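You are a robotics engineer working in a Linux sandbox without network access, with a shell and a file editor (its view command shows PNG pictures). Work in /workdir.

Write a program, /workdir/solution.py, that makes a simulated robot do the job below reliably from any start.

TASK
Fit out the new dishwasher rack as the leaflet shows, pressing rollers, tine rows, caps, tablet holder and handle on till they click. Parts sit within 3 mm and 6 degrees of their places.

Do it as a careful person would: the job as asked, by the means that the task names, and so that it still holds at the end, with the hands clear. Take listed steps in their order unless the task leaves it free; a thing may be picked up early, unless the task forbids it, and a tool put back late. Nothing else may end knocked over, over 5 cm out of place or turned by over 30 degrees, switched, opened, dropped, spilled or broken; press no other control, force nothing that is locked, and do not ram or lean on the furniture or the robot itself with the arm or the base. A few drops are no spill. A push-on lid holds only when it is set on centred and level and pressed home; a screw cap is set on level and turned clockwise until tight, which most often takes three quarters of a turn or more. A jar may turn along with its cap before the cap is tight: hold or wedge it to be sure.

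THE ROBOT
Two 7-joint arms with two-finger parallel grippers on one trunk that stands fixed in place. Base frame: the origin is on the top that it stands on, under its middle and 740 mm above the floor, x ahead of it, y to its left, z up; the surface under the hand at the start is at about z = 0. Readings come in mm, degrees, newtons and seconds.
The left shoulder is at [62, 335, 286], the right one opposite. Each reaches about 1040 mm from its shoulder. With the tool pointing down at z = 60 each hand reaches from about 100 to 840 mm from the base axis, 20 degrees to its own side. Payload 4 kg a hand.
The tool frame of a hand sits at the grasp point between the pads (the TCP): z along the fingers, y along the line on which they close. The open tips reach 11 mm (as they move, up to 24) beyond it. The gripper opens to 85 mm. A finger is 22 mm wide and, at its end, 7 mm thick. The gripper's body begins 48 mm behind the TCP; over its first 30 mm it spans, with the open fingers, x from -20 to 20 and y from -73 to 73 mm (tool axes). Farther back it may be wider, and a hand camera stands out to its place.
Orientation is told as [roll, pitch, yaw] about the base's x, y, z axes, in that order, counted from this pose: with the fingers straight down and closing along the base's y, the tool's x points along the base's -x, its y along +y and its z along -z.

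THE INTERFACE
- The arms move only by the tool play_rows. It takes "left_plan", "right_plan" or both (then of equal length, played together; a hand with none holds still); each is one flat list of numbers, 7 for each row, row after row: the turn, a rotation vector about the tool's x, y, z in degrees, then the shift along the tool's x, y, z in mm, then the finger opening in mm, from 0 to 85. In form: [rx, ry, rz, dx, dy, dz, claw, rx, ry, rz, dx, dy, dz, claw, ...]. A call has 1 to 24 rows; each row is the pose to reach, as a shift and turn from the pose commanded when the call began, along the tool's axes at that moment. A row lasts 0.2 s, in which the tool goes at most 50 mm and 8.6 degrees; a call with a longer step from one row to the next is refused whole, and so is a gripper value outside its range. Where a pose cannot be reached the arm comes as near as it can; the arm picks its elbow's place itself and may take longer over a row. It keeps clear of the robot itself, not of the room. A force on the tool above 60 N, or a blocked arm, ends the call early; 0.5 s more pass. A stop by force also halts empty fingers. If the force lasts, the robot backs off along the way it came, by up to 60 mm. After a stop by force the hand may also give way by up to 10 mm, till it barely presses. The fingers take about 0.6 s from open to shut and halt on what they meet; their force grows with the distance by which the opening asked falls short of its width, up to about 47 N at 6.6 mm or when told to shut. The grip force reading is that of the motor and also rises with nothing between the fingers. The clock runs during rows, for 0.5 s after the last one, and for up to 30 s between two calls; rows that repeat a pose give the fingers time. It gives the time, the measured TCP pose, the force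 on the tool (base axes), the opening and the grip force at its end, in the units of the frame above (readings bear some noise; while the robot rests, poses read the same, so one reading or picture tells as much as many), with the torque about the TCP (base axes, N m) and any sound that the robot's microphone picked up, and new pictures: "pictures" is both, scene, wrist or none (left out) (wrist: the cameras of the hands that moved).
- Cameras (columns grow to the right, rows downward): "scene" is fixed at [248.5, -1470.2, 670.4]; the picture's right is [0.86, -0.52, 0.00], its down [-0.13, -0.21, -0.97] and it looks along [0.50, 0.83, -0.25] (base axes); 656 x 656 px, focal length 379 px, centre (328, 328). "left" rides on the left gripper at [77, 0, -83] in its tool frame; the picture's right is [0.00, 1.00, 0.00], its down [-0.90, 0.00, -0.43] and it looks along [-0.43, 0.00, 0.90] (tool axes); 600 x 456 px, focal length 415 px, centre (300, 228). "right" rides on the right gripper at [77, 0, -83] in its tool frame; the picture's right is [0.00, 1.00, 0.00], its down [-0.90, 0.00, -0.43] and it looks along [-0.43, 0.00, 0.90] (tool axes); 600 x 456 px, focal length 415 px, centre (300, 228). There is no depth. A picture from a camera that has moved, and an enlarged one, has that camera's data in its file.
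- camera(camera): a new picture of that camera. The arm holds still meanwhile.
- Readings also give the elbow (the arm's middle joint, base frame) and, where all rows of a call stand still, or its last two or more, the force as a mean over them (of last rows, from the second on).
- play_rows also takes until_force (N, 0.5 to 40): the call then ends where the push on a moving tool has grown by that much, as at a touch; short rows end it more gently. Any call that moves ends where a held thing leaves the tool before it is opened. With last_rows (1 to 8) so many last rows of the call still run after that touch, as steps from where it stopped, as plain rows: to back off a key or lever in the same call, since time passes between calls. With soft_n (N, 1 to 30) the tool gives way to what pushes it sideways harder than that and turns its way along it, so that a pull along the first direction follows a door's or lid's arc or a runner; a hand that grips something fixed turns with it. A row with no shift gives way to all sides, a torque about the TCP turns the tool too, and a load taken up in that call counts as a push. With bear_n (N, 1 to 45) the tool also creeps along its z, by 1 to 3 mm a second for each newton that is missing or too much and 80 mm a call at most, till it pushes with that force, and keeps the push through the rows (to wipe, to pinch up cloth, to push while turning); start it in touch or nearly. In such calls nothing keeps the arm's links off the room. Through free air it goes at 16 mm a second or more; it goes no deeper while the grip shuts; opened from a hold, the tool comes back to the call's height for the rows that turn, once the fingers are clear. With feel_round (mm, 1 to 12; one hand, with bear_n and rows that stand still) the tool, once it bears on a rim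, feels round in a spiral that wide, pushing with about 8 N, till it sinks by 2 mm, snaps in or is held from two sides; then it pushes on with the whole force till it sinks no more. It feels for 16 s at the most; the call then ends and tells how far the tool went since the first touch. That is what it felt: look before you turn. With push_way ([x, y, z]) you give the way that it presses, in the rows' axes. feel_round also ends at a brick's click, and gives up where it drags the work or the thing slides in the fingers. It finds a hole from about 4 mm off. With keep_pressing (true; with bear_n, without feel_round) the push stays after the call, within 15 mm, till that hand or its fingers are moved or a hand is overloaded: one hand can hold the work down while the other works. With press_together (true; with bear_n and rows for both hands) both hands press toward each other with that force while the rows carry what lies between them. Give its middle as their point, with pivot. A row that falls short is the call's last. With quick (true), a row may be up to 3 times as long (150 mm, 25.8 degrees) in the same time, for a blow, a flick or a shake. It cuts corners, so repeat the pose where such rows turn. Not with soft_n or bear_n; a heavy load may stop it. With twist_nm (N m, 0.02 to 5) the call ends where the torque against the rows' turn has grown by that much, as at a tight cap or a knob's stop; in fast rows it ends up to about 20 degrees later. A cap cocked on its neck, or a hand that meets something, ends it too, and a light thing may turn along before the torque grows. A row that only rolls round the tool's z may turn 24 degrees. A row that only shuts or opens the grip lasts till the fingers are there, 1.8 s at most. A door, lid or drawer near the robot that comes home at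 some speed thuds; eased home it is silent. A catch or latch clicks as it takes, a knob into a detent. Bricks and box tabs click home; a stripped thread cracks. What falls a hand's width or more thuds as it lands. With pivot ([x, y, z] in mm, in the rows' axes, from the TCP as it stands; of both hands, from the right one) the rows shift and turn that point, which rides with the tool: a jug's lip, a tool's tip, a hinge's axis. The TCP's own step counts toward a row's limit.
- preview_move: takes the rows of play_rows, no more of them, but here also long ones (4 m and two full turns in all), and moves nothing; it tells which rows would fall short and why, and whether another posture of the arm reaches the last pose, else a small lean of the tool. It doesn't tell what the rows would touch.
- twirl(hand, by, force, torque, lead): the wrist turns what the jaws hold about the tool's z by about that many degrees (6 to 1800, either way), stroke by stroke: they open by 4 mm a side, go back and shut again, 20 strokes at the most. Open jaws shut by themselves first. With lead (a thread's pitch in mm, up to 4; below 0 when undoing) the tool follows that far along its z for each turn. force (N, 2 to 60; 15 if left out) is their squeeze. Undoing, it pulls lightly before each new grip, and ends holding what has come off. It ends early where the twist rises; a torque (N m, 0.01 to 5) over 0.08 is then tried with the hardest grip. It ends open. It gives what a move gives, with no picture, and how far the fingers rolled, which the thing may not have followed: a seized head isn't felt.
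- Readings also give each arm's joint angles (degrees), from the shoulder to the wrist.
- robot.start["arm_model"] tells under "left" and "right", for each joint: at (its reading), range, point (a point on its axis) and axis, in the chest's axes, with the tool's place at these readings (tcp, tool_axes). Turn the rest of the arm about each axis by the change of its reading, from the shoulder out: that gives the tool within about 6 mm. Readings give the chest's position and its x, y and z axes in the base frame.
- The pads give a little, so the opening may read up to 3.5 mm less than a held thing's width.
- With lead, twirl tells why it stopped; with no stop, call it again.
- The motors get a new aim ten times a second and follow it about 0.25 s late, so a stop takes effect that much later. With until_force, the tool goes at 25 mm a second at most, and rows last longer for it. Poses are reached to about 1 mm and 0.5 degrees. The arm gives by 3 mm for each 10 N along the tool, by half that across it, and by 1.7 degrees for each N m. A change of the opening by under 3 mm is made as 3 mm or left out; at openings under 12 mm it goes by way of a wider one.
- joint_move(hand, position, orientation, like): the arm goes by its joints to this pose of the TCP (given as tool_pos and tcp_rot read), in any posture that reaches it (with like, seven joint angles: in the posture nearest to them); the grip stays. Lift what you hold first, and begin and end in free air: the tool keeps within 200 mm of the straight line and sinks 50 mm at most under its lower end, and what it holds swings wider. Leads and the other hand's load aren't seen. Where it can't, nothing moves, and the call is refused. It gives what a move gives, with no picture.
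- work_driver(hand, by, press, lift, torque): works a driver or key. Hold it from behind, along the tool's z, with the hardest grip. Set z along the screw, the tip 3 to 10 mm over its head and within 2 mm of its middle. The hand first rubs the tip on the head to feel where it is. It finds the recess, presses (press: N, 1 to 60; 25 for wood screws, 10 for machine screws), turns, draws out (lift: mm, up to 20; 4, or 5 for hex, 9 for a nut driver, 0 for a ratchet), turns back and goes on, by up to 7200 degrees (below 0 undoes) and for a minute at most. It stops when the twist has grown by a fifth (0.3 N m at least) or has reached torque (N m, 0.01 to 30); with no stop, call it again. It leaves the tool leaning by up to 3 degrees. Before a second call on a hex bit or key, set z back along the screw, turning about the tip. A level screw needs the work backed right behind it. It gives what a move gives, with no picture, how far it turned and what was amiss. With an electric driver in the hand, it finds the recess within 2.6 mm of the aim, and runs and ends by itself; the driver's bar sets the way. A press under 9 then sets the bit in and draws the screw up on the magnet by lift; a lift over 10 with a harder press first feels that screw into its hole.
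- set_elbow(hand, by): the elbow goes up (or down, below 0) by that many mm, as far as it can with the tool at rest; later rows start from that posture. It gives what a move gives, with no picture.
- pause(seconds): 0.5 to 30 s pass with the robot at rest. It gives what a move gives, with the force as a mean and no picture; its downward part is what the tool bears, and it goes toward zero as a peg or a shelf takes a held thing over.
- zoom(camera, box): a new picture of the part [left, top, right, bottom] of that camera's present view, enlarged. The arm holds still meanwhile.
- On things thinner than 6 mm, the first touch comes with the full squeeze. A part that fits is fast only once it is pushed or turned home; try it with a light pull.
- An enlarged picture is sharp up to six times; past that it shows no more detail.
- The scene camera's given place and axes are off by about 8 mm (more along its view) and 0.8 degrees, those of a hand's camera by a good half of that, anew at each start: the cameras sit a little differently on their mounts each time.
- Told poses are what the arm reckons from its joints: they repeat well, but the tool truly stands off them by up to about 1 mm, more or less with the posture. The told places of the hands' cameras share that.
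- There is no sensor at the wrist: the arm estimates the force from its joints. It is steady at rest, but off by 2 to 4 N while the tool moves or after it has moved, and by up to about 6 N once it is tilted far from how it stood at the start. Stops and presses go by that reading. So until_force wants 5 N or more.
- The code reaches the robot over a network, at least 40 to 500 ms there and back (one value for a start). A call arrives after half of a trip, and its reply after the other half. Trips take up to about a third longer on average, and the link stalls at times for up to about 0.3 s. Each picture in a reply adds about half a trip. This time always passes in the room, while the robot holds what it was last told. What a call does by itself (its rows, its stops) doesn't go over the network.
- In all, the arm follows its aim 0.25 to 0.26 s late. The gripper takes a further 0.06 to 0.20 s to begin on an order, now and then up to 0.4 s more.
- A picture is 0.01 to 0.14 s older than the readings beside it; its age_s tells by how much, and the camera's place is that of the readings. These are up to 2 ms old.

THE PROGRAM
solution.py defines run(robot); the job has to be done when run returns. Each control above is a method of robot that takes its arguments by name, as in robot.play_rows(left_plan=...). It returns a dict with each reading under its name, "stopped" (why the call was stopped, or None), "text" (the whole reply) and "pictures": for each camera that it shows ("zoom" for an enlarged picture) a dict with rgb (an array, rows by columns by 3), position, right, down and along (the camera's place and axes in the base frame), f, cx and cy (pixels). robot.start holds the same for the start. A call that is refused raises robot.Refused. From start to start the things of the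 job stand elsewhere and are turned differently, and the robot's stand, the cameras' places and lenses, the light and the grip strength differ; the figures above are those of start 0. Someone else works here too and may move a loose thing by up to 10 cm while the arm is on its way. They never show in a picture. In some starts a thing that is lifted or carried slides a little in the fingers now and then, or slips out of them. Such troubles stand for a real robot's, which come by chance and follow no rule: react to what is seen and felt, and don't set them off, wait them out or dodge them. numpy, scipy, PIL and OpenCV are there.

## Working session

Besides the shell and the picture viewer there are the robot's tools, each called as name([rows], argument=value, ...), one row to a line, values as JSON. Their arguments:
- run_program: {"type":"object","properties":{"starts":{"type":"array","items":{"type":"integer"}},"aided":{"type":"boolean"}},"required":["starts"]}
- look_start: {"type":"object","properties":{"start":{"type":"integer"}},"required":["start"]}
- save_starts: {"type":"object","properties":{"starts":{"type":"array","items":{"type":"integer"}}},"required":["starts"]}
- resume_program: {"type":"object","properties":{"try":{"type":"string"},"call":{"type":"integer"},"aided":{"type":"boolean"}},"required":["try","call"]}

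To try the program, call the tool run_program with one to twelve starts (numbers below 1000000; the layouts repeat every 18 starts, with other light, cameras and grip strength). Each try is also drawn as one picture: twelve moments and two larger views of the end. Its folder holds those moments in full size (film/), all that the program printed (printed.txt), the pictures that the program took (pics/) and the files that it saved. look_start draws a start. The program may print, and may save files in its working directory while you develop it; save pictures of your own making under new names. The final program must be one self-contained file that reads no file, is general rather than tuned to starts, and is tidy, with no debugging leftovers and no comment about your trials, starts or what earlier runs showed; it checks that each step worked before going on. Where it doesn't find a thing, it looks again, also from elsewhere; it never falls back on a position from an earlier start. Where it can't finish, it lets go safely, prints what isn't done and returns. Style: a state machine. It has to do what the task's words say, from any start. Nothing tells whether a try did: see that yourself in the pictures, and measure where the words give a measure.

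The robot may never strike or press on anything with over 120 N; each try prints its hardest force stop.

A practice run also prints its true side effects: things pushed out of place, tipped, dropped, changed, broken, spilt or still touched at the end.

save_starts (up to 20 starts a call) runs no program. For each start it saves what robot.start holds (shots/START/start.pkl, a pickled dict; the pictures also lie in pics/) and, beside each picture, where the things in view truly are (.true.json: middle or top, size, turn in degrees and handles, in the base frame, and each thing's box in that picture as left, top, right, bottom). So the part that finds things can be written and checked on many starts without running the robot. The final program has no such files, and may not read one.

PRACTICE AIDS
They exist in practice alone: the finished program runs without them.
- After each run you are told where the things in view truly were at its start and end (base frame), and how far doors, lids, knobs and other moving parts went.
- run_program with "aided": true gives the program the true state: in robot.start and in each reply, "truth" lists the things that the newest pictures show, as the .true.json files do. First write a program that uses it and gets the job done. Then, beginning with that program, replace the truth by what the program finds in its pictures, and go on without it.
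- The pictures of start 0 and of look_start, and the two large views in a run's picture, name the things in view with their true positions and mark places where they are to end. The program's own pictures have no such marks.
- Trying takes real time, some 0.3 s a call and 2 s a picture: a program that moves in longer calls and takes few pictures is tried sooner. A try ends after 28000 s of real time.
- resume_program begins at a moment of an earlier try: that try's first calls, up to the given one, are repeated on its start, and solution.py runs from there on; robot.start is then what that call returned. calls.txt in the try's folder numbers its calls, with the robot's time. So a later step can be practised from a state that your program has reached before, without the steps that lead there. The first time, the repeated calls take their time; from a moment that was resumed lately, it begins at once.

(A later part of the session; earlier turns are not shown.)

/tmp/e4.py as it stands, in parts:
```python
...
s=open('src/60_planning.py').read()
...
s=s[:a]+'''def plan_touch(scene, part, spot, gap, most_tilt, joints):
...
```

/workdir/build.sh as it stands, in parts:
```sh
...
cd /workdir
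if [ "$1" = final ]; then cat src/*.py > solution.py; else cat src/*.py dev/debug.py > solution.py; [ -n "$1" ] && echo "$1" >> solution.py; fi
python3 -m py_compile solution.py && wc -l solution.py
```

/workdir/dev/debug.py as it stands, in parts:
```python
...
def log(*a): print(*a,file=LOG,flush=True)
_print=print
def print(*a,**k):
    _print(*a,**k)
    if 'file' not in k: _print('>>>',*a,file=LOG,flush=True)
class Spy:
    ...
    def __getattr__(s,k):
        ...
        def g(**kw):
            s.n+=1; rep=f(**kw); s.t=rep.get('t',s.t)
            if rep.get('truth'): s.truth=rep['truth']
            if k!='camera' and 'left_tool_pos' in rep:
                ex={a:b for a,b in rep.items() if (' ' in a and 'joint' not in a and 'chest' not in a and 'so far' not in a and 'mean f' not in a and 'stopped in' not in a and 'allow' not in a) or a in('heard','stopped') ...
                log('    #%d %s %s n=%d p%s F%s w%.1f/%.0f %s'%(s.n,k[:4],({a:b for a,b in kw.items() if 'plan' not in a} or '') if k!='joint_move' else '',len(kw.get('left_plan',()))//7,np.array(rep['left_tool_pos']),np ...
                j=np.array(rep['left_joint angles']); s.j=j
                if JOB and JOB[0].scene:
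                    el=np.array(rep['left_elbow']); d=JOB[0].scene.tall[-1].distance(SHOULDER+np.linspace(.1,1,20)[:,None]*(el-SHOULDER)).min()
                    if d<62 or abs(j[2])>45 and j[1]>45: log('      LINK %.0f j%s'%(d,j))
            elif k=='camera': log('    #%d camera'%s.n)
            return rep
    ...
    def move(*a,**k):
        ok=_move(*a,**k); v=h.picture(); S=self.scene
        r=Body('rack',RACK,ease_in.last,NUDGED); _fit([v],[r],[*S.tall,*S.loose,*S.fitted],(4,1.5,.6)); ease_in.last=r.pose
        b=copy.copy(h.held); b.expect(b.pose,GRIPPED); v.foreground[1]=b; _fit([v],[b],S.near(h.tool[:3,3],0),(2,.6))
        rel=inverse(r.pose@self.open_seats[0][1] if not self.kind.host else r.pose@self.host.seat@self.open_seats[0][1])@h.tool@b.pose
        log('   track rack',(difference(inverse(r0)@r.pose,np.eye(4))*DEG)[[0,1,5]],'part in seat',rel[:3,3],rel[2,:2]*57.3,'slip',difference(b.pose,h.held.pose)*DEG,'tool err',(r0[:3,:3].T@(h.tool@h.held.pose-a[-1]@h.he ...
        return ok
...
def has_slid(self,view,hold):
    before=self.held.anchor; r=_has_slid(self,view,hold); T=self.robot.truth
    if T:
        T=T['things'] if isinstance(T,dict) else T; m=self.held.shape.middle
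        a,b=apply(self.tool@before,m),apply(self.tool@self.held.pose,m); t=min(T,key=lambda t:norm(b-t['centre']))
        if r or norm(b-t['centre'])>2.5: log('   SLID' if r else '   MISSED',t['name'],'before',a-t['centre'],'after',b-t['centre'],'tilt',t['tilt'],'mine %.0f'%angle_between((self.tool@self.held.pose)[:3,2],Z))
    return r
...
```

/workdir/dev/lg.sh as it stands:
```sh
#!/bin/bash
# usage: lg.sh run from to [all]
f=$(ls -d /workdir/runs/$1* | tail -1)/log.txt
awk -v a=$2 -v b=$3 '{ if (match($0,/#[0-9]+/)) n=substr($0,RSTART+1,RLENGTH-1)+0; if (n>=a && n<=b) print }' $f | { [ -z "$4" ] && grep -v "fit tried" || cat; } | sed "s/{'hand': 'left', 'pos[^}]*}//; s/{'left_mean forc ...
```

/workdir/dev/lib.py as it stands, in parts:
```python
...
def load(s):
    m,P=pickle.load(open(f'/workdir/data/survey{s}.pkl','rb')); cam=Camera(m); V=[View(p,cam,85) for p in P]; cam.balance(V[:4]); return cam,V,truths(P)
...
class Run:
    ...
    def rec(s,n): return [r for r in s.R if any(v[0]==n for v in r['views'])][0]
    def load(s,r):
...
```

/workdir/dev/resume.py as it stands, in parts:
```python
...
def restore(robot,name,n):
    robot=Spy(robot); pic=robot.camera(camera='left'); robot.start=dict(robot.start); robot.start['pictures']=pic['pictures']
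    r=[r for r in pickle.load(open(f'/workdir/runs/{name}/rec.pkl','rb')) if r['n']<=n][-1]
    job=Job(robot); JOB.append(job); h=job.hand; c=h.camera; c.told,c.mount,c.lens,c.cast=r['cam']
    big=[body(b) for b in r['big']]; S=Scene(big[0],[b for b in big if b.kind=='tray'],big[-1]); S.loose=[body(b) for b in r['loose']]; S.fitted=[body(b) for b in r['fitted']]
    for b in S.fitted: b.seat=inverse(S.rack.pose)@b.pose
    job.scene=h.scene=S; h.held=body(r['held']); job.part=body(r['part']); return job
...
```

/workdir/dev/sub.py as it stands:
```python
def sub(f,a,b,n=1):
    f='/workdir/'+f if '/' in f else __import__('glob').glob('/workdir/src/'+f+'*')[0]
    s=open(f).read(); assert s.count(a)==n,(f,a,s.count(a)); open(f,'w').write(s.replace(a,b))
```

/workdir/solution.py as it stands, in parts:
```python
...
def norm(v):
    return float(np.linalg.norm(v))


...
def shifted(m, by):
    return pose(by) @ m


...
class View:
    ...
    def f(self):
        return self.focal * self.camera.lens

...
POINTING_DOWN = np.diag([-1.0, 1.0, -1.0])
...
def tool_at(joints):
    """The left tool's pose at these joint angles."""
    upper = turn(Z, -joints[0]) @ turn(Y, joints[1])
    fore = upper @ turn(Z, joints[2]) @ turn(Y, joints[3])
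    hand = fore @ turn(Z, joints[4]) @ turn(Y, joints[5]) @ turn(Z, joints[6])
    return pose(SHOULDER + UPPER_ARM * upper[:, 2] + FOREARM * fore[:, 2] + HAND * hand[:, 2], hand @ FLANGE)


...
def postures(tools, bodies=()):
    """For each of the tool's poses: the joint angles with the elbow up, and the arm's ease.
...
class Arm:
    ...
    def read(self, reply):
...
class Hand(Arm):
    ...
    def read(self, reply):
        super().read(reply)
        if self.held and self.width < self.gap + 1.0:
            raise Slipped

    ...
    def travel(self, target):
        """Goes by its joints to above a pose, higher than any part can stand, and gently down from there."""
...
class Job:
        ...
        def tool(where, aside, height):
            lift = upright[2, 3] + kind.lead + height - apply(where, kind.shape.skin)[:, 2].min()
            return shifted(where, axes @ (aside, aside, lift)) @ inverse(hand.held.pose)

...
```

```bash
cd /workdir && awk '/fitted a cutlery divider/{f=1} f' runs/044_start121/log.txt | grep -v "fit tried\|join  n" | cut -c1-210 | head -150; sed -n 1413,1421p runs/044_start121/calls.txt
```

```text
>>> fitted a cutlery divider
   truth cutlery divider [ 0.7  0.3 -0.2] 0 mine 0 [14.0, 96.0]
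== choose  #1307 t=2608 cpu=257
== inspect  #1307 t=2608 cpu=257
    #1311 play {'until_force': 7.0} n=6 p[105.6 191.4 109.4] F[-0.2  0.6  0.8] w85.1/0 
    #1312 camera
    #1313 play  n=2 p[105.6 191.8 131.3] F[-1.2  0.5 -0.2] w85.1/0 
    #1315 play {'until_force': 7.0} n=9 p[158.5 173.4 101.2] F[0.5 0.  3.3] w85.1/0 
    #1316 camera
      fit level handle sup 0.86 n208 d[ 0. -0.  0. -0.  0.  0.] at[129.1 219.7   9.4] 
      fit level handle sup 0.86 n206 d[ 0.1  0.   0.7  0.1 -0.   0.1] at[129.2 219.7   9.2] 
   truth rack handle [ 0.2 -0.3  0.2] 90 mine 90 [0.0, 17.0]
== prepare  #1316 t=2630 cpu=259
   plan r1:22.6 h2 44d/0>44d/0 g28,28 part-in-tool [ 8.   0.  18.2] pick [136.1 221.9  27.7] place [687.9 590.1  31.4]
== grasp  #1316 t=2630 cpu=271
    #1317 play  n=2 p[158.3 173.7 135.3] F[ 0.3  0.2 -0.6] w85.1/0 
    #1320 camera
>>> handle: it has moved
== inspect  #1320 t=2652 cpu=271
    #1321 play  n=2 p[136.  221.9 346. ] F[-1.3 -0.7 -1.5] w85.1/0 
    #1324 play {'until_force': 7.0} n=24 p[104.8 191.5 175. ] F[0.2 0.4 1. ] w85.1/0 
    #1325 play {'until_force': 7.0} n=14 p[104.9 190.7 110.1] F[-1.2 -0.1  1. ] w85.1/0 
    #1326 camera
    #1327 play  n=2 p[105.7 190.8 131.2] F[-1.1  1.1 -0.8] w85.1/0 
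    #1329 play {'until_force': 7.0} n=8 p[157.6 173.2 102. ] F[ 1.2 -0.7  2.6] w85.1/0 
    #1330 camera
      fit level handle sup 0.83 n208 d[ 0. -0.  0.  0.  0.  0.] at[129.2 219.9   9.3] 
      fit level handle sup 0.84 n206 d[ 0.1 -0.   0.6  0.1 -0.   0.1] at[129.3 219.9   9.1] 
   truth rack handle [ 0.3 -0.1  0.1] 90 mine 90 [0.0, 17.0]
== prepare  #1330 t=2680 cpu=273
   plan r1:22.3 h2 44d/0>44d/0 g28,28 part-in-tool [ 5.   0.  21.3] pick [140.  224.   27.7] place [684.1 592.2  31.5]
== grasp  #1330 t=2680 cpu=285
    #1331 play  n=2 p[157.6 173.2 135.3] F[-0.2 -0.4 -0.1] w85.1/0 
    #1334 camera
>>> handle: it has moved
== inspect  #1334 t=2702 cpu=285
    #1335 play  n=2 p[139.9 224.1 346.1] F[-1.5  0.3 -1.1] w85.1/0 
    #1338 play {'until_force': 7.0} n=24 p[105.5 191.3 174.6] F[-0.4  0.6  0.8] w85.1/0 
    #1339 play {'until_force': 7.0} n=14 p[105.8 190.9 111.1] F[-0.6  1.   1.4] w85.1/0 
    #1340 camera
    #1341 play  n=2 p[105.9 190.6 130.9] F[ 0.8  1.5 -1.9] w85.1/0 
    #1343 play {'until_force': 7.0} n=8 p[158.3 172.8 101.7] F[ 1.3 -0.6  2.1] w85.1/0 
    #1344 camera
      fit level handle sup 0.83 n208 d[ 0. -0.  0. -0.  0.  0.] at[129.2 219.9   9.4] 
      fit level handle sup 0.81 n206 d[ 0.1 -0.   0.6  0.1 -0.   0.1] at[129.3 219.9   9.2] 
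   truth rack handle [ 0.3 -0.1  0.2] 90 mine 90 [0.0, 17.0]
== prepare  #1344 t=2731 cpu=287
   plan r1:22.9 h2 44d/0>44d/0 g28,28 part-in-tool [ 2.5  0.  22.8] pick [142.7 225.2  27.1] place [681.7 593.7  30.8]
== grasp  #1344 t=2731 cpu=295
    #1345 play  n=2 p[158.  173.  135.7] F[ 0.7 -0.5 -1. ] w85.1/0 
    #1348 camera
>>> handle: it has moved
== inspect  #1348 t=2749 cpu=295
    #1351 play {'until_force': 7.0} n=24 p[105.  190.8 174.7] F[0.5 0.1 1.5] w85.1/0 
    #1352 play {'until_force': 7.0} n=14 p[105.5 191.2 110.9] F[0.2 0.8 1.4] w85.1/0 
    #1353 camera
    #1354 play  n=2 p[105.4 191.4 130.5] F[ 0.1  0.6 -2.8] w85.1/0 
    #1356 play {'until_force': 7.0} n=8 p[157.9 173.  102.9] F[-0.3 -0.8  2.1] w85.1/0 
    #1357 camera
      fit level handle sup 0.84 n208 d[ 0. -0.  0.  0.  0.  0.] at[129.2 219.9   9.3] 
      fit level handle sup 0.84 n206 d[ 0.1 -0.   0.6  0.1 -0.   0.1] at[129.3 219.8   9.1] 
   truth rack handle [ 0.3 -0.2  0.1] 90 mine 90 [0.0, 17.0]
== prepare  #1357 t=2776 cpu=297
   plan r1:23.4 h2 44d/0>44d/0 g28,28 part-in-tool [ 2.5  0.  25.9] pick [144.6 226.2  29.2] place [679.8 594.8  33. ]
== grasp  #1357 t=2776 cpu=308
    #1358 play  n=2 p[158.3 173.3 135.4] F[-0.1 -0.6 -0.3] w85.1/0 
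    #1361 camera
>>> handle: it has moved
== inspect  #1361 t=2797 cpu=308
    #1364 play {'until_force': 7.0} n=24 p[105.7 191.1 169. ] F[0.6 0.9 0.9] w85.1/0 
    #1365 play {'until_force': 7.0} n=13 p[105.  191.4 110.6] F[0.6 1.3 0.2] w85.1/0 
    #1366 camera
    #1367 play  n=2 p[104.8 191.3 131.2] F[-0.2 -0.3 -1.4] w85.1/0 
    #1369 play {'until_force': 7.0} n=8 p[157.9 173.5 102.8] F[ 0.2 -0.9  1.7] w85.1/0 
    #1370 camera
      fit level handle sup 0.86 n208 d[ 0. -0.  0. -0. -0.  0.] at[129.2 220.1   9.1] 
      fit level handle sup 0.86 n206 d[ 0.1 -0.   0.5  0.1 -0.   0.1] at[129.3 220.1   9. ] 
   truth rack handle [ 0.3  0.1 -0. ] 90 mine 90 [0.0, 17.0]
== prepare  #1370 t=2824 cpu=311
   plan r1:23.5 h1 37d/0>37d/0 g85,85 part-in-tool [8.  0.  5.4] pick [128.4 221.9  18.1] place [333.6  23.7  20.8]
== grasp  #1370 t=2824 cpu=321
    #1371 play  n=2 p[158.2 173.7 144.8] F[ 1.4 -1.4  0.3] w85.1/0 
    #1373 play {'until_force': 7.0} n=11 p[128.9 221.5  77.6] F[0.7 0.6 2.1] w85.1/0 
    #1374 camera
      fit grasp handle sup 0.85 n101 d[-0.  -0.6 -0.1  1.   0.2 -0.3] at[129.3 219.5   9.1] 
    #1375 play  n=1 p[129.  221.4  77.7] F[1.  0.6 2.1] w85.1/0 
    #1376 play {'until_force': 7.0} n=8 p[128.1 221.4  43.8] F[ 1.3 -0.5  2.7] w85.1/0 
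    #1377 play {'until_force': 7.0} n=8 p[128.  221.4  17.9] F[-0.3  0.3  3.3] w85.1/0 
    #1378 play  n=2 p[128.8 221.3  18. ] F[-0.4  0.5  2.6] w85.1/0 
    #1379 play  n=2 p[128.9 220.9  18.9] F[-0.5  1.   1.6] w85.1/0 
    #1380 play  n=1 p[128.7 220.5  19. ] F[-0.4  0.7  3.1] w84.7/38 
    #1381 play {'until_force': 15.0} n=4 p[128.9 221.4  33.4] F[-0.2 -0.1 -0.6] w84.7/38 
== carry  #1381 t=2855 cpu=321
    #1382 play  n=4 p[128.5 220.  124.6] F[0.7 0.6 1.6] w84.7/38 
    #1385 play {'until_force': 7.0} n=15 p[333.3  23.8  55. ] F[0.9 0.3 1.9] w84.7/38 
    #1386 camera
      fit held handle sup 0.88 n113 d[-0.6  0.   0.7 -0.3  0.4  0.2] at[6.7 0.  6.7] 
== set_down  #1386 t=2866 cpu=321
    #1387 play {'until_force': 7.0} n=7 p[333.8  22.1  26.8] F[0.5 0.5 0.3] w84.7/38 
    #1388 play {'until_force': 7.0} n=5 p[333.8  22.7  22.9] F[0.2 0.3 4.8] w84.7/38 
    #1389 play  n=1 p[333.9  22.7  22.9] F[0.6 0.4 1.1] w85.1/0 
    #1390 play  n=5 p[334.2  23.3  46.4] F[ 0.9  1.  -0.2] w85.1/0 
    #1391 play  n=3 p[333.7  22.8  83.2] F[ 0.9  0.1 -1.6] w85.1/0 
    #1392 play  n=1 p[333.7  22.8  82.9] F[ 0.8  0.2 -1.9] w85.1/0 
== inspect  #1392 t=2876 cpu=321
    #1393 play  n=3 p[334.1  22.7 129.5] F[ 0.6  1.1 -0.2] w85.1/0 
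    #1396 camera
    #1399 play {'until_force': 7.0} n=11 p[284.3 -18.8 100.3] F[-0.1  1.3 -0.4] w85.1/0 
    #1400 camera
      fit follow rack sup 0.68 n191 d[ 0.3  0.9  0.2 -0.1  0.1  0.1] at[503.8 354.6  44.2] 
      fit level handle sup 0.82 n195 d[ 0. -0. -0. -0. -0.  0.] at[334.5  22.1  12.8] 
      fit level handle sup 0.81 n194 d[-0.   0.1  0.3 -0.  -0.  -0. ] at[334.5  22.1  12.8] 
   truth rack handle [ 0.5  0.1 -0.2] 90 mine 90 [4.0, 21.0]
== prepare  #1400 t=2897 cpu=323
   plan r0:12.6 h1 45u/0>45d/0 g85,85 part-in-tool [-0.   0.  11.4] pick [334.5  29.2  20.9] place [685.8 587.7  22.5]
== grasp  #1400 t=2897 cpu=330
    #1401 play  n=3 p[284.9 -18.7 146.8] F[-1.   1.3 -2.7] w85.1/0 
    #1405 play {'until_force': 7.0} n=11 p[334.2  29.6  80.6] F[-1.4  0.9 -0.5] w85.1/0 
    #1406 camera
      fit grasp handle sup 0.96 n107 d[-0.5  0.6  0.  -0.4  0.3 -0. ] at[334.   22.7  12.8] 
    #1407 play  n=1 p[334.1  29.6  80.6] F[-1.2  0.9 -0.5] w85.1/0 
    #1408 play {'until_force': 7.0} n=8 p[334.5  29.4  46.2] F[-1.1  0.7 -0.2] w85.1/0 
    #1409 play {'until_force': 7.0} n=8 p[333.6  30.5  20.3] F[-1.7  0.  -1.5] w85.1/0 
    #1410 play  n=2 p[334.6  29.3  20.8] F[-1.4  0.6 -1.7] w85.1/0 
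    #1411 play  n=2 p[333.8  30.1  20.5] F[-1.4  0.6 -2. ] w85.1/0 
    #1412 play  n=1 p[333.7  30.2  20.7] F[-1.3  0.7 -0.9] w84.7/35 
    #1413 play {'until_force': 15.0} n=5 p[333.9  29.8  35.8] F[-2.5  0.7 -2.5] w84.7/35 
== carry  #1413 t=2930 cpu=330
    #1414 play  n=4 p[333.8  30.3 128.1] F[-2.5  0.6 -2.6] w84.7/35 
    #1416 play  n=10 p[530.4 229.9 135.9] F[-2.2 -0.2 -2. ] w84.7/36 
    #1418 play  n=10 p[558.5 413.1 151.5] F[-0.3  1.  -0.1] w84.7/35 
    #1420 play  n=10 p[569.2 448.6 155.7] F[-1.6  1.  -0.5] w84.7/35 {'left hand out of reach, approached as far as the arm can': 'row 5 (row 5: joint 7 at its end (1 is at the shoulder); short by 7.0 mm and 5.
      LINK 89 j[  28.    70.1  102.   104.1   94.8  -95.1 -175.3]
== back_off  #1420 t=2939 cpu=330
    #1421 play  n=4 p[569.2 446.1 164.8] F[-1.   1.7 -1.9] w84.7/36 {'left hand out of reach, approached as far as the arm can': 'row 2 (row 2: joint 7 at its end (1 is at the shoulder); short by 11.0 mm and 1.
      LINK 88 j[  27.9   70.9  104.5  103.    94.8  -98.1 -175.5]
>>> handle: the way was blocked
      LINK 89 j[  17.4   54.4   74.4   99.9   74.5  -54.5 -134.1]
      LINK 89 j[  5.5  45.8  49.9  95.1  45.4 -19.  -91.8]
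    #1426 camera
    #1429 camera
      fit follow rack sup 0.82 n1193 d[-0.1 -0.8  0.6 -0.1  0.1 -0.1] at[503.7 353.7  44.6] 
== replan  #1429 t=2958 cpu=331
== carry  #1429 t=2958 cpu=332
    #1433 play {'until_force': 7.0} n=15 p[685.8 587.9  56.4] F[-1.3  2.2 -0.8] w84.7/35 
    #1434 camera
      fit held handle sup 0.93 n94 d[ 0.5 -0.3  1.   0.7  1.7 -0.4] at[-0.4 -0.1 12. ] 
== set_down  #1434 t=2972 cpu=332
    #1435 play {'until_force': 7.0} n=7 p[684.6 588.2  28.9] F[-0.7  2.1 -1.6] w84.7/36 
    #1436 play {'until_force': 7.0} n=5 p[684.9 587.7  24. ] F[-0.8  1.4 -1.8] w84.7/35 
1413 2929.5 s play_rows
1414 2931.2 s play_rows
1415 2934.1 s play_rows
1416 2937.0 s play_rows
1417 2939.4 s play_rows
1418 2940.6 s play_rows
1419 2943.9 s joint_move
1420 2947.6 s joint_move
1421 2950.6 s joint_move
```

```bash
cd /workdir && grep -h -A1 "SPILL" runs/044_start*/log.txt | grep -v "^--" | awk '/SPILL/{split($0,a,"own "); split(a[2],b," "); keep=(b[1]>10||b[3]>15); if(keep)print; last=$0; next} /SLID/{if(!keep)print last; print}' | cut -c1-150
```

```text
   SPILL roller clip own 15 foreign 2 sup 0.55>0.81 n 78>61 [-0.1 -0.7 -1.7  1.7 -2.2 -1.2]
   SLID roller clip before [-0.1  0.7 -2.4] after [-0.1  1.  -0.5] tilt 1 mine 3
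   SPILL roller clip own 22 foreign 11 sup 0.59>0.78 n 161>170 [ 1.1 -1.1 -2.4  3.4 -0.8  1.6]
   SLID roller clip before [ 0.1 -0.2 -2.4] after [-0.8 -0.6  0.1] tilt 6 mine 6
   SPILL roller clip own 35 foreign 35 sup 0.64>0.74 n 109>106 [ 2.7 -0.3 -0.1  0.9  4.4  0.2]
   SLID roller clip before [ 0.4 -0.  -0.9] after [-0.7 -1.   1.1] tilt 1 mine 3
   SPILL roller clip own 19 foreign 5 sup 0.56>0.83 n 163>164 [ 0.1 -0.7 -1.5  2.8 -0.8  0.2]
   SLID roller clip before [-0.4  0.1 -2.3] after [-1.7  0.  -0.1] tilt 5 mine 5
   SPILL roller clip own 0 foreign 3 sup 0.62>0.81 n 117>118 [ 1.8 -0.4 -0.9  0.4  2.2  0.5]
   SLID roller clip before [ 0.1 -0.2  0.4] after [-0.5 -0.4  1.6] tilt 2 mine 3
   SPILL cutlery divider own 1205 foreign 178 sup 0.21>0.95 n 86>77 [20.7  0.4  0.8 -0.3 21.4 -1.8]
   SLID cutlery divider before [-4.8 -5.7 -1.9] after [ 0.5 -0.8 -2.2] tilt 19 mine 20
   SPILL roller clip own 63 foreign 12 sup 0.53>0.86 n 177>179 [-0.7  0.7 -1.5 -3.5  0.5  2.1]
   SLID roller clip before [ 1.2  0.2 -1.4] after [0.9 0.8 0.8] tilt 6 mine 5
   SPILL cutlery divider own 0 foreign 36 sup 0.50>0.72 n 52>70 [ 1.2  0.8 -0.1 -0.4  0.6 -1. ]
   SPILL roller clip own 120 foreign 73 sup 0.36>0.76 n 171>171 [-1.6 -1.5 -3.8  6.2 -5.4 -1.8]
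   SLID roller clip before [ 0.5 -0.8 -3.1] after [-0.1 -0.7  0.5] tilt 6 mine 7
   SPILL tine row own 52 foreign 14 sup 0.75>0.94 n 313>330 [-0.  -0.1  1.4 -0.7  1.4  0.1]
   SLID tine row before [-0.7  0.7  4.2] after [-0.9  1.  -0.5] tilt 90 mine 90
   SPILL roller clip own 0 foreign 0 sup 0.58>0.81 n 105>107 [ 1.3 -0.2 -0.3  0.3  2.1  0.3]
   SLID roller clip before [-0.1 -0.7 -0.4] after [-0.4 -0.9  0.3] tilt 2 mine 3
```

```bash
cd /workdir && python3 - <<'E'
exec(open('dev/sub.py').read())
sub('dev/debug.py','''            s.n+=1; rep=f(**kw); s.t=rep.get('t',s.t)
''','''            try: rep=f(**kw)
            except s.Refused as e: log('    REFUSED',k,e,{a:np.array(b) for a,b in kw.items() if a in('position','orientation','like')},getattr(s,'j',0)); raise
            s.n+=1; s.t=rep.get('t',s.t)
''')
sub('dev/debug.py',"if r or norm(b-t['centre'])>2.5:","if r or 2.5<norm(b-t['centre'])<15 and t['name']!='tine row':")
E
for f in runs/044_start*/log.txt; do echo $f $(grep -o "#[0-9]* \(play\|join\|camera\)" $f | tr -d '#' | awk '{if($1!=p+1)printf "%d ",$1-1; p=$1}'); done
cat > dev/y3.py <<'E'
def run(robot):
    job=restore(robot,'044_start121',1413); h=job.hand; h.gap=76
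    R=pickle.load(open('/workdir/runs/044_start121/rec.pkl','rb')); t=[v[2] for r in R for v in r['views'] if v[0]==1434][0]
    _print(h.joints,postures(t[None]))
    try: h.travel(t)
    except Blocked: pass
    _print(open('log.txt').read()[:3000])
E
cat src/*.py dev/debug.py dev/resume.py dev/y3.py > solution.py
```

```text
runs/044_start112/log.txt
runs/044_start113/log.txt
runs/044_start114/log.txt
runs/044_start115/log.txt
runs/044_start116/log.txt 632 869 871 873 875
runs/044_start117/log.txt
runs/044_start118/log.txt 756 758 760
runs/044_start119/log.txt 958 960 962
runs/044_start120/log.txt 152 404 1302
runs/044_start121/log.txt 1415 1417 1419
runs/044_start122/log.txt 862 864 866 868
runs/044_start123/log.txt 795 797 799 801 873 875 877
```

resume_program(try="044_start121", call=1413, aided=true)

```text
start 121: the program ran to its end; ended at 2940 s after 8 calls; force stops 0; side effects: rk handle is still touched; picture: runs/045_start121/film.png
truly, at the start (base frame, mm): wire rack frame middle [503.0, 353.0, 44.0], turned 45.0 degrees; cutlery holder middle [652.0, 539.0, 35.0], turned 45.0 degrees; cutlery divider middle [712.0, 598.0, 45.0], turned 45.0 degrees; tine row middle [371.0, -11.0, 30.0], turned 45.0 degrees; tine row middle [334.0, 26.0, 30.0], turned 45.0 degrees; tine row middle [298.0, 63.0, 30.0], turned 45.0 degrees; tine row middle [265.0, 117.0, 12.0], turned 39.0 degrees; rack handle middle [129.0, 220.0, 9.0], turned -154.0 degrees; roller clip middle [752.0, 420.0, 21.0], turned 45.0 degrees; roller clip middle [791.0, 458.0, 21.0], turned 45.0 degrees; roller clip middle [831.0, 497.0, 21.0], turned 45.0 degrees; roller clip middle [767.0, 707.0, 21.0], turned -11.0 degrees; prong cap middle [473.0, 71.0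, 11.0], turned 74.0 degrees; prong cap middle [283.0, 247.0, 11.0], turned 78.0 degrees; prong cap middle [474.0, 24.0, 7.0], turned -135.0 degrees; prong cap middle [437.0, 99.0, 11.0], turned -49.0 degrees
truly, at the end (base frame, mm): wire rack frame middle [503.0, 353.0, 44.0], turned 45.0 degrees; cutlery holder middle [542.0, 446.0, 41.0], turned 45.0 degrees; cutlery divider middle [542.0, 447.0, 55.0], turned 45.0 degrees; tine row middle [454.0, 339.0, 36.0], turned 45.0 degrees; tine row middle [485.0, 308.0, 36.0], turned 45.0 degrees; tine row middle [516.0, 277.0, 36.0], turned 45.0 degrees; tine row middle [423.0, 370.0, 36.0], turned -135.0 degrees; rack handle middle [574.0, 448.0, 144.0], turned -17.0 degrees; roller clip middle [441.0, 201.0, 19.0], turned 45.0 degrees; roller clip middle [347.0, 294.0, 19.0], turned 47.0 degrees; roller clip middle [655.0, 416.0, 19.0], turned 45.0 degrees; prong cap middle [438.0, 438.0, 87.0], turned -29.0 degrees; prong cap middle [366.0, 366.0, 87.0], turned -30.0 degrees; prong cap middle [462.0, 462.0, 87.0], turned 8.0 degrees; prong cap middle [414.0, 414.0, 87.0], turned -30.0 degrees; prong cap middle [342.0, 342.0, 87.0], turned 16.0 degrees
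[  9.1  49.2  -8.7 136.6  67.4 -41.2  10.2] (array([[-37. ,  53.8,   0. ,  91.3, -85.2,  33.6, -53.5]]), array([63.]))
    #1 camera
    #2 play  n=4 p[333.3  30.1 128.5] F[-2.5  0.8 -2.9] w84.7/36 
    REFUSED joint_move it found no way there; nothing moved {'position': array([531. , 229.9, 135.2]), 'orientation': array([  5.6,  28.5, 156.8]), 'like': array([ -2.4,  50.4,  -6.5, 125.3,  29.2, -22.5,  -5.7])} [  1.9  31.6 -18.6 135.8  88.1 -33.5 -19.2]
    #3 play  n=10 p[531.3 229.7 135.5] F[-1.6  0.4 -2.1] w84.7/35 
    REFUSED joint_move it found no way there; nothing moved {'position': array([559.4, 412.2, 152.9]), 'orientation': array([  12.1,   14.2, -136.1]), 'like': array([-14. ,  51.5,  -4.3, 114. ,  -8.9,  -3.8, -21.6])} [ 13.5  24.7  14.6 122.4 109.8 -22.8 -92.9]
    #4 play  n=10 p[559.  412.4 152.1] F[-0.6  1.2 -0.5] w84.7/35 
    REFUSED joint_move it found no way there; nothing moved {'position': array([582.2, 489.7, 159.3]), 'orientation': array([ 16. , -10.5, -74.8]), 'like': array([-25.5,  52.7,  -2.2, 102.6, -47.1,  14.9, -37.6])} [  24.    32.6   51.   109.5  130.2  -40.1 -167.5]
    #5 play  n=10 p[569.9 448.3 155.6] F[-1.7  1.  -0.5] w84.7/36 {'left hand out of reach, approached as far as the arm can': 'row 5 (row 5: joint 7 at its end (1 is at the shoulder); short by 7.0 mm and 6.0 degrees)'}
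      LINK 90 j[  28.6   66.9   98.5  104.1   96.9  -90.6 -175.4]
```

```bash
cd /workdir && grep -c LINK runs/044_start*/log.txt; grep LINK runs/044_start*/log.txt | sort -k3 -n | head -12; dev/lg.sh 044_start116 866 880 | cut -c1-200; dev/lg.sh 044_start123 792 806 | cut -c1-200;  dev/lg.sh 044_start120 150 156 | cut -c1-200
```

```text
runs/044_start112/log.txt:0
runs/044_start113/log.txt:0
runs/044_start114/log.txt:0
runs/044_start115/log.txt:0
runs/044_start116/log.txt:43
runs/044_start117/log.txt:0
runs/044_start118/log.txt:16
runs/044_start119/log.txt:17
runs/044_start120/log.txt:22
runs/044_start121/log.txt:28
runs/044_start122/log.txt:20
runs/044_start123/log.txt:20
runs/044_start121/log.txt:      LINK 53 j[-44.4  73.1   0.7  54.9 -71.8  49.3  98.6]
runs/044_start121/log.txt:      LINK 53 j[-44.5  73.1   0.7  54.9 -71.8  49.2  98.7]
runs/044_start121/log.txt:      LINK 53 j[-44.5  73.4   0.7  54.4 -71.7  49.8  98.1]
runs/044_start121/log.txt:      LINK 53 j[-44.5  73.4   0.7  54.5 -71.7  49.7  98.1]
runs/044_start121/log.txt:      LINK 55 j[-44.4  71.6   0.9  55.4 -71.1  49.7  97.4]
runs/044_start121/log.txt:      LINK 55 j[-45.1  71.6   0.2  53.8 -69.3  50.7  95.7]
runs/044_start121/log.txt:      LINK 56 j[-19.9  69.3  -0.6  26.3 -20.1  86.4 -19.5]
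runs/044_start121/log.txt:      LINK 56 j[-20.1  69.2  -0.8  23.3 -20.2  89.5 -20.2]
runs/044_start121/log.txt:      LINK 57 j[-20.   68.8  -0.6  24.4 -20.2  88.7 -20.2]
runs/044_start121/log.txt:      LINK 57 j[-23.8  67.7  -2.4  32.8 -25.3  82.2  -0.4]
runs/044_start121/log.txt:      LINK 58 j[-28.9  66.4  -4.2  37.1 -17.4  60.  155.3]
runs/044_start121/log.txt:      LINK 59 j[-23.4  66.4  -2.1  30.8 -25.1  84.9  -2. ]
 #866 play n=1 p[348.2 45.2 29.3] F[-1.5 -2.9 0.2] w13.7/44 
 #867 play u15 n=4 p[348.4 45.2 44.6] F[-1.7 -2.3 -2.2] w13.7/44 
== carry #867 t=1901 cpu=166
 #868 play n=4 p[348.4 44.7 141.3] F[-2.2 -2.2 -0.4] w13.7/44 
 #870 play n=6 p[375.9 -4.2 147. ] F[-1.9 -0.6 -0.6] w13.7/44 
 #872 play n=5 p[429.9 -1.9 141.4] F[-2.7 -1.2 -0.5] w13.7/44 
 #874 play n=4 p[469.6 97.8 141.6] F[-2.3 0.9 -0.7] w13.7/43 
 LINK 122 j[ -25.3 58.4 -67.7 93.5 -155.8 -57. 101.3]
 #876 play n=5 p[449.4 273.9 153.6] F[-1.5 0.2 -1.4] w13.7/44 
 LINK 94 j[ -43.4 67.4 -69.5 82.9 -160.5 -84.9 107.1]
 #877 play u7 n=4 p[449.6 274.3 140.5] F[-2.3 0.9 0.1] w13.7/44 
 LINK 92 j[ -43.9 68.4 -69.1 83.9 -159.6 -83. 107.4]
 #878 camera
 fit held prong cap sup 0.84 n19 d[-1. 0.2 0.1 0. -2.6 -0.1] at[-6. 0.2 20.4] 
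 fit follow rack sup 0.88 n237 d[-0.7 0.2 -0.2 0. -0. 0.1] at[532.6 309.8 43.8] 
== align #878 t=1914 cpu=166
 #879 play u7 n=6 p[449.3 274.8 115.9] F[-1.3 1.4 0.8] w13.7/44 
 LINK 91 j[ -43.1 69.3 -67.8 85.4 -156.9 -80.3 107.3]
 #880 camera
 fit held prong cap sup 0.86 n19 d[-1. 0.2 0.2 -0. -2.3 0.1] at[-6.1 0.2 20.5] 
 fit follow rack sup 0.82 n274 d[ 0.3 0. -0. 0.1 -0. -0.2] at[532.9 309.8 44. ] 
== press_on #880 t=1917 cpu=166
 #792 play n=1 p[404. 128.4 30.4] F[-1. 1. -0.9] w13.6/30 
 #793 play u15 n=4 p[404.3 129.2 45.2] F[-0.6 1.7 -3. ] w13.6/30 
== carry #793 t=1569 cpu=180
 #794 play n=4 p[405.2 128.1 135.8] F[-1.2 0.8 -2.2] w13.6/30 
 #796 play n=7 p[503.8 356.2 139.7] F[-2.2 0.3 -1. ] w13.6/30 
 #798 play n=7 p[443.3 494.5 145.8] F[-2. -2.4 -1.1] w13.6/30 
 LINK 153 j[ 32.2 47.6 71.1 103.8 151.3 -60.1 -139.5]
 #800 play n=7 p[371.9 485.8 141.9] F[-1.3 -2.6 0.5] w13.6/30 
 LINK 144 j[ 13.8 58.7 68.6 89.8 150.6 -93.8 -153.9]
 #802 play n=6 p[380.2 446.4 151.2] F[-2.7 1.1 -2.9] w13.6/30 
 #803 play u7 n=5 p[381.7 445. 133.3] F[-3.2 -0.3 -2.1] w13.6/30 
 #804 camera
 fit held prong cap sup 0.85 n19 d[ 0.3 0.1 1. -0. -1.2 0.3] at[-2.6 0. 21.6] 
 MISSED prong cap before [21.8 26.7 38.4] after [21.5 26.2 37.7] tilt 0 mine 1
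 fit follow rack sup 0.78 n112 d[-0.7 -1.2 -0.7 0.1 0.1 -0.1] at[464.7 379.7 43.3] 
== align #804 t=1581 cpu=180
 #805 play u7 n=5 p[379.6 444.8 114.2] F[-2.5 0.3 -3.3] w13.6/30 
 #806 camera
 fit held prong cap sup 0.76 n19 d[ 0.6 0. 0.8 -0.2 -1.4 1.4] at[-2.3 -0.2 21.3] 
 fit follow rack sup 0.74 n160 d[-0.4 -0.6 -0.6 0. -0. -0. ] at[464.3 379.1 43.4] 
== press_on #806 t=1583 cpu=180
 #150 play u15 n=5 p[838.8 485.1 42.7] F[ 1.9 0.4 -0.3] w67.9/41 
== carry #150 t=339 cpu=51
 #151 play n=4 p[838. 485. 134.3] F[ 1.2 0.1 -0.1] w67.9/40 
 #153 play n=17 p[672.8 531.3 139.7] F[ 2.4 -1.4 -0.8] w67.9/40 
 #154 join n=0 p[521.6 507.3 132.9] F[ 0.2 0.1 -1.4] w67.7/39 
 #155 play u7 n=9 p[521.1 507.5 93.7] F[ 1.2 0.2 -0.7] w67.7/38 
 #156 camera
 fit held roller clip sup 0.53 n177 d[ 0.8 0.6 -0.9 -0.6 0.8 -0.3] at[-1.1 0.5 7.6] 
 SPILL roller clip own 63 foreign 12 sup 0.53>0.86 n 177>179 [-0.7 0.7 -1.5 -3.5 0.5 2.1]
 SLID roller clip before [ 1.2 0.2 -1.4] after [0.9 0.8 0.8] tilt 6 mine 5
>>> roller clip: it slid in the fingers
== replan #156 t=355 cpu=51
== carry #156 t=355 cpu=52
```

```bash
cd /workdir && cat > dev/y3.py <<'E'
def run(robot):
    job=restore(robot,'044_start121',1413); h=job.hand; h.gap=76
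    R=pickle.load(open('/workdir/runs/044_start121/rec.pkl','rb')); t=[v[2] for r in R for v in r['views'] if v[0]==1434][0]
    h.move(shifted(h.tool,95*Z)); t=shifted(t,80*Z)
    def jm(target,like):
        angles = Rotation.from_matrix(target[:3, :3] @ POINTING_DOWN).as_euler("xyz", degrees=True)
        try:
            h.read(h.robot.joint_move(hand='left', position=target[:3, 3].tolist(), orientation=angles.tolist(), like=like.tolist())); _print('ok',h.joints,like,target[:3,3]); return True
        except robot.Refused as e: _print('refused',h.joints,like,target[:3,3]); return False
    j0=h.joints.copy(); t0=h.tool.copy(); end=postures(t[None])[0][0]
    for legs in (1,2,4,8):
        _print('legs',legs)
        J=np.linspace(j0,end,legs+1); done=[]
        for j in J[1:]:
            if not jm(tool_at(j),j): break
            done.append(j)
        for j in ([j0]+done)[-2::-1]: jm(tool_at(j),j)
E
cat src/*.py dev/debug.py dev/resume.py dev/y3.py > solution.py
```

```text
(no output)
```

resume_program(try="044_start121", call=1413, aided=true)

```text
start 121: the program crashed; ended at 2990 s after 14 calls; force stops 0; side effects: rk basket is still touched; picture: runs/046_start121/film.png
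truly, at the start (base frame, mm): wire rack frame middle [503.0, 353.0, 44.0], turned 45.0 degrees; cutlery holder middle [652.0, 539.0, 35.0], turned 45.0 degrees; cutlery divider middle [712.0, 598.0, 45.0], turned 45.0 degrees; tine row middle [371.0, -11.0, 30.0], turned 45.0 degrees; tine row middle [334.0, 26.0, 30.0], turned 45.0 degrees; tine row middle [298.0, 63.0, 30.0], turned 45.0 degrees; tine row middle [265.0, 117.0, 12.0], turned 39.0 degrees; rack handle middle [129.0, 220.0, 9.0], turned -154.0 degrees; roller clip middle [752.0, 420.0, 21.0], turned 45.0 degrees; roller clip middle [791.0, 458.0, 21.0], turned 45.0 degrees; roller clip middle [831.0, 497.0, 21.0], turned 45.0 degrees; roller clip middle [767.0, 707.0, 21.0], turned -11.0 degrees; prong cap middle [473.0, 71.0, 11.0], turned 74.0 degrees; prong cap middle [283.0, 247.0, 11.0], turned 78.0 degrees; prong cap middle [474.0, 24.0, 7.0], turned -135.0 degrees; prong cap middle [437.0, 99.0, 11.0], turned -49.0 degrees
truly, at the end (base frame, mm): wire rack frame middle [539.0, 383.0, 44.0], turned 92.0 degrees; cutlery holder middle [497.0, 473.0, 41.0], turned 91.0 degrees; cutlery divider middle [498.0, 474.0, 55.0], turned 93.0 degrees; tine row middle [517.0, 337.0, 36.0], turned 92.0 degrees; tine row middle [561.0, 339.0, 36.0], turned 92.0 degrees; tine row middle [605.0, 340.0, 36.0], turned 92.0 degrees; tine row middle [473.0, 335.0, 36.0], turned -88.0 degrees; rack handle middle [620.0, 466.0, 52.0], turned -21.0 degrees; roller clip middle [609.0, 234.0, 19.0], turned 92.0 degrees; roller clip middle [477.0, 228.0, 19.0], turned 94.0 degrees; roller clip middle [597.0, 537.0, 19.0], turned 92.0 degrees; prong cap middle [433.0, 393.0, 87.0], turned 18.0 degrees; prong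 cap middle [437.0, 291.0, 87.0], turned 17.0 degrees; prong cap middle [431.0, 427.0, 87.0], turned 56.0 degrees; prong cap middle [434.0, 359.0, 87.0], turned 17.0 degrees; prong cap middle [438.0, 257.0, 87.0], turned 63.0 degrees
legs 1
ok [-37.7  45.5  -0.9  90.1 -70.7  35.2 -70.4] [-37.   45.4   0.   90.3 -71.7  35.5 -69.9] [685.8 588.  136.5]
ok [  1.2  32.  -19.1 134.8  90.  -33.4 -21.2] [  1.7  31.2 -18.8 135.6  89.  -33.5 -20.4] [337.4  30.2 128.6]
legs 2
ok [-17.2  38.2  -9.6 112.2  31.9   1.7 -68.8] [-17.7  38.3  -9.4 112.9   8.6   1.  -45.1] [612.6 408.6  71.1]
ok [-37.3  45.4  -0.4  90.2 -71.   35.3 -70. ] [-37.   45.4   0.   90.3 -71.7  35.5 -69.9] [685.8 588.  136.5]
ok [-18.2  38.6  -9.8 112.6   4.4   1.1 -40.4] [-17.7  38.3  -9.4 112.9   8.6   1.  -45.1] [612.6 408.6  71.1]
ok [  1.   32.1 -19.2 135.   89.5 -33.4 -20.4] [  1.7  31.2 -18.8 135.6  89.  -33.5 -20.4] [337.4  30.2 128.6]
legs 4
ok [ -8.1  35.2 -14.1 124.   47.7 -16.4 -31.5] [ -8.   34.8 -14.1 124.3  48.8 -16.2 -32.8] [568.  205.1  99.1]
ok [-17.6  38.5  -9.1 112.6   6.9   1.  -43.3] [-17.7  38.3  -9.4 112.9   8.6   1.  -45.1] [612.6 408.6  71.1]
ok [-26.8  41.7  -4.  101.1 -32.2  19.3 -57.2] [-27.3  41.9  -4.7 101.6 -31.5  18.3 -57.5] [613.2 505.6  65.3]
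ok [-37.1  45.5   0.1  90.  -71.1  35.8 -70.5] [-37.   45.4   0.   90.3 -71.7  35.5 -69.9] [685.8 588.  136.5]
ok [-26.4  41.7  -3.1 101.1 -33.3  19.3 -55.9] [-27.3  41.9  -4.7 101.6 -31.5  18.3 -57.5] [613.2 505.6  65.3]
Traceback (most recent call last):
  File "solution.py", line 2427, in run
    for j in ([j0]+done)[-2::-1]: jm(tool_at(j),j)
                                  ~~^^^^^^^^^^^^^^
  File "solution.py", line 2418, in jm
    h.read(h.robot.joint_move(hand='left', position=target[:3, 3].tolist(), orientation=angles.tolist(), like=like.tolist())); _print('ok',h.joints,like,target[:3,3]); return True
    ~~~~~~^^^^^^^^^^^^^^^^^^^^^^^^^^^^^^^^^^^^^^^^^^^^^^^^^^^^^^^^^^^^^^^^^^^^^^^^^^^^^^^^^^^^^^^^^^^^^^^^^^^^^^^^^^^^^^^^^^^
  File "solution.py", line 1712, in read
    raise Slipped
<run_path>.Slipped
```

```bash
cd /workdir && cat > dev/j6.py <<'E'
import pickle,json,re
exec(open('dev/lib.py').read())
np.set_printoptions(precision=0,suppress=True,linewidth=200)
ref={116:[632,869],118:[756],119:[958],120:[152,404,1302],121:[1415],122:[862],123:[795,873]}
tot=near=0; heldnear=0
for s in range(112,124):
    R=pickle.load(open(f'runs/044_start{s}/rec.pkl','rb'))
    V=[(n,t,r['state']) for r in R for n,g,t in r['views']]
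    for (n0,t0,_),(n1,t1,st) in zip(V,V[1:]):
        a,b=postures(np.array([t0,t1]))[0]; m=np.abs(np.linspace(a,b)[:,5]).min(); tot+=1; near+=m<15
        r=any(n0<k<n1 for k in ref.get(s,[]))
        if r or m<15 and st=='carry': print(s,n1,st,'REF' if r else '',a,b)
print(tot,near)
E
python3 dev/j6.py
```

```text
112 1320 carry  [-31.  50.   0. 107.  48. -34. -22.] [ 11.  40.   0. 130. -87.  37. -17.]
113 611 carry  [77. 53.  0. 94. 34. 79. 22.] [ -3.  27.   0. 132. -50. -21.  26.]
113 884 carry  [ -2.  31.   0. 125. -31.  49. -24.] [ 11.  40.   0. 134. -58. -57.   6.]
113 986 carry  [76. 52.  0. 86. 30. 79. 28.] [  1.  29.   0. 130. -47. -29.  22.]
113 1056 carry  [ 30.  53.   0.  72.  -7.  84. -12.] [ 19.  42.   0. 125. -70. -55.  14.]
114 293 carry  [-2. 49.  0. 89. 65. 18. 94.] [  2.  54.   0. 102. -49. -34.  23.]
114 1226 carry  [ 74.  36.   0. 130.   8.  52.   4.] [-30.  52.   0. 111.  39. -39. -13.]
115 901 carry  [ 43.  31.   0. 137. -39. -28.  12.] [ 5. 48.  0. 92. 34. 85. 27.]
116 231 carry  [-16.  74.   0.  29.  36.  59. -70.] [ 55.  39.   0. 129.  45. -29. -12.]
116 635 carry REF [ 30.  38.   0. 117.   9.  63.   6.] [ 53.  34.   0. 134. -80. -50.  14.]
116 878 carry REF [  76.   37.    0.  135.   96.   44. -169.] [-12.  47.   0.  85. -26.  86. -27.]
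116 1205 carry  [-28.  48.   0. 112.  38. -36. -14.] [-34.  71.   0.  41. -35.  83. -62.]
117 1214 carry  [-15.  71.   0.  35.  14.  38. -23.] [ -6.  35.   0. 119.  41. -14. -28.]
118 133 carry  [ 18.  31.   0. 138.  30.  10.  84.] [ 19.  14.   0. 132.  11.  32. 103.]
118 282 carry  [-17.  65.   0.  56.   5.  15.  -5.] [ 47.  66.   0.  58. -31.  90. 143.]
118 763 carry REF [ 76.  51.   0. 138. -72. -63.  -9.] [-18.  33.   0. 105. -15.  69. -21.]
119 965 carry REF [ 12.  38.   0. 132.  66. -40. -13.] [ 42.  32.   0. 124.  63.  52.  32.]
119 1316 carry  [ 49.  34.   0. 139.  58.  41.  10.] [-29.  53.   0. 106.  42. -36. -17.]
120 156 carry REF [ -6.  68.   0.  34.  16.  61. 135.] [-35.  41.   0.  94. -28.  52. -62.]
120 407 carry REF [ 58.  44.   0. 113.  -6.  68.  -3.] [ 29.  30.   0. 134. -70. -38.  21.]
120 958 carry  [ 20.  50.   0. 133.  69. -61.   4.] [-23.  22.   0. 127. -49.  41. -51.]
120 1305 carry REF [ 49.  40.   0. 106.  -0.  64.  -1.] [  7.  57.   0. 137.  75. -63.  16.]
121 722 carry  [ 52.  43.   0. 111.  11.  70.   7.] [ 58.  29.   0. 125.  31.  14. 123.]
121 1163 carry  [-20.  61.   0.  51.  -4.  37.   7.] [ -7.  32.   0. 117. -71.   3.  76.]
121 1426 back_off REF [ 16.  39.   0. 137.  77. -44.  -5.] [-16.  26.   0.  85.  -0.  57. -16.]
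121 1434 carry  [ -6.   4.   0. 130.  30.  10. -21.] [-37.  54.   0.  91. -85.  34. -53.]
122 871 carry REF [  77.   37.    0.  136.   95.   44. -169.] [-4. 48.  0. 83. 23. 89. 25.]
122 1030 carry  [-23.  72.   0.  28.  -5.  51.  10.] [-15.  31.   0. 121. -93.   8. 106.]
123 804 carry REF [ 14.  27.   0. 137.  77. -22. -33.] [-34.  58.   0.  75. -16. 104. -14.]
123 879 carry REF [  4.  44.   0. 126.  83. -51. -12.] [-0. 40.  0. 95. 22. 78. 26.]
123 988 carry  [-15.  76.   0.  23.   0.  44.   0.] [-11.  31.   0. 131.   4. -19.  -2.]
2169 327
```

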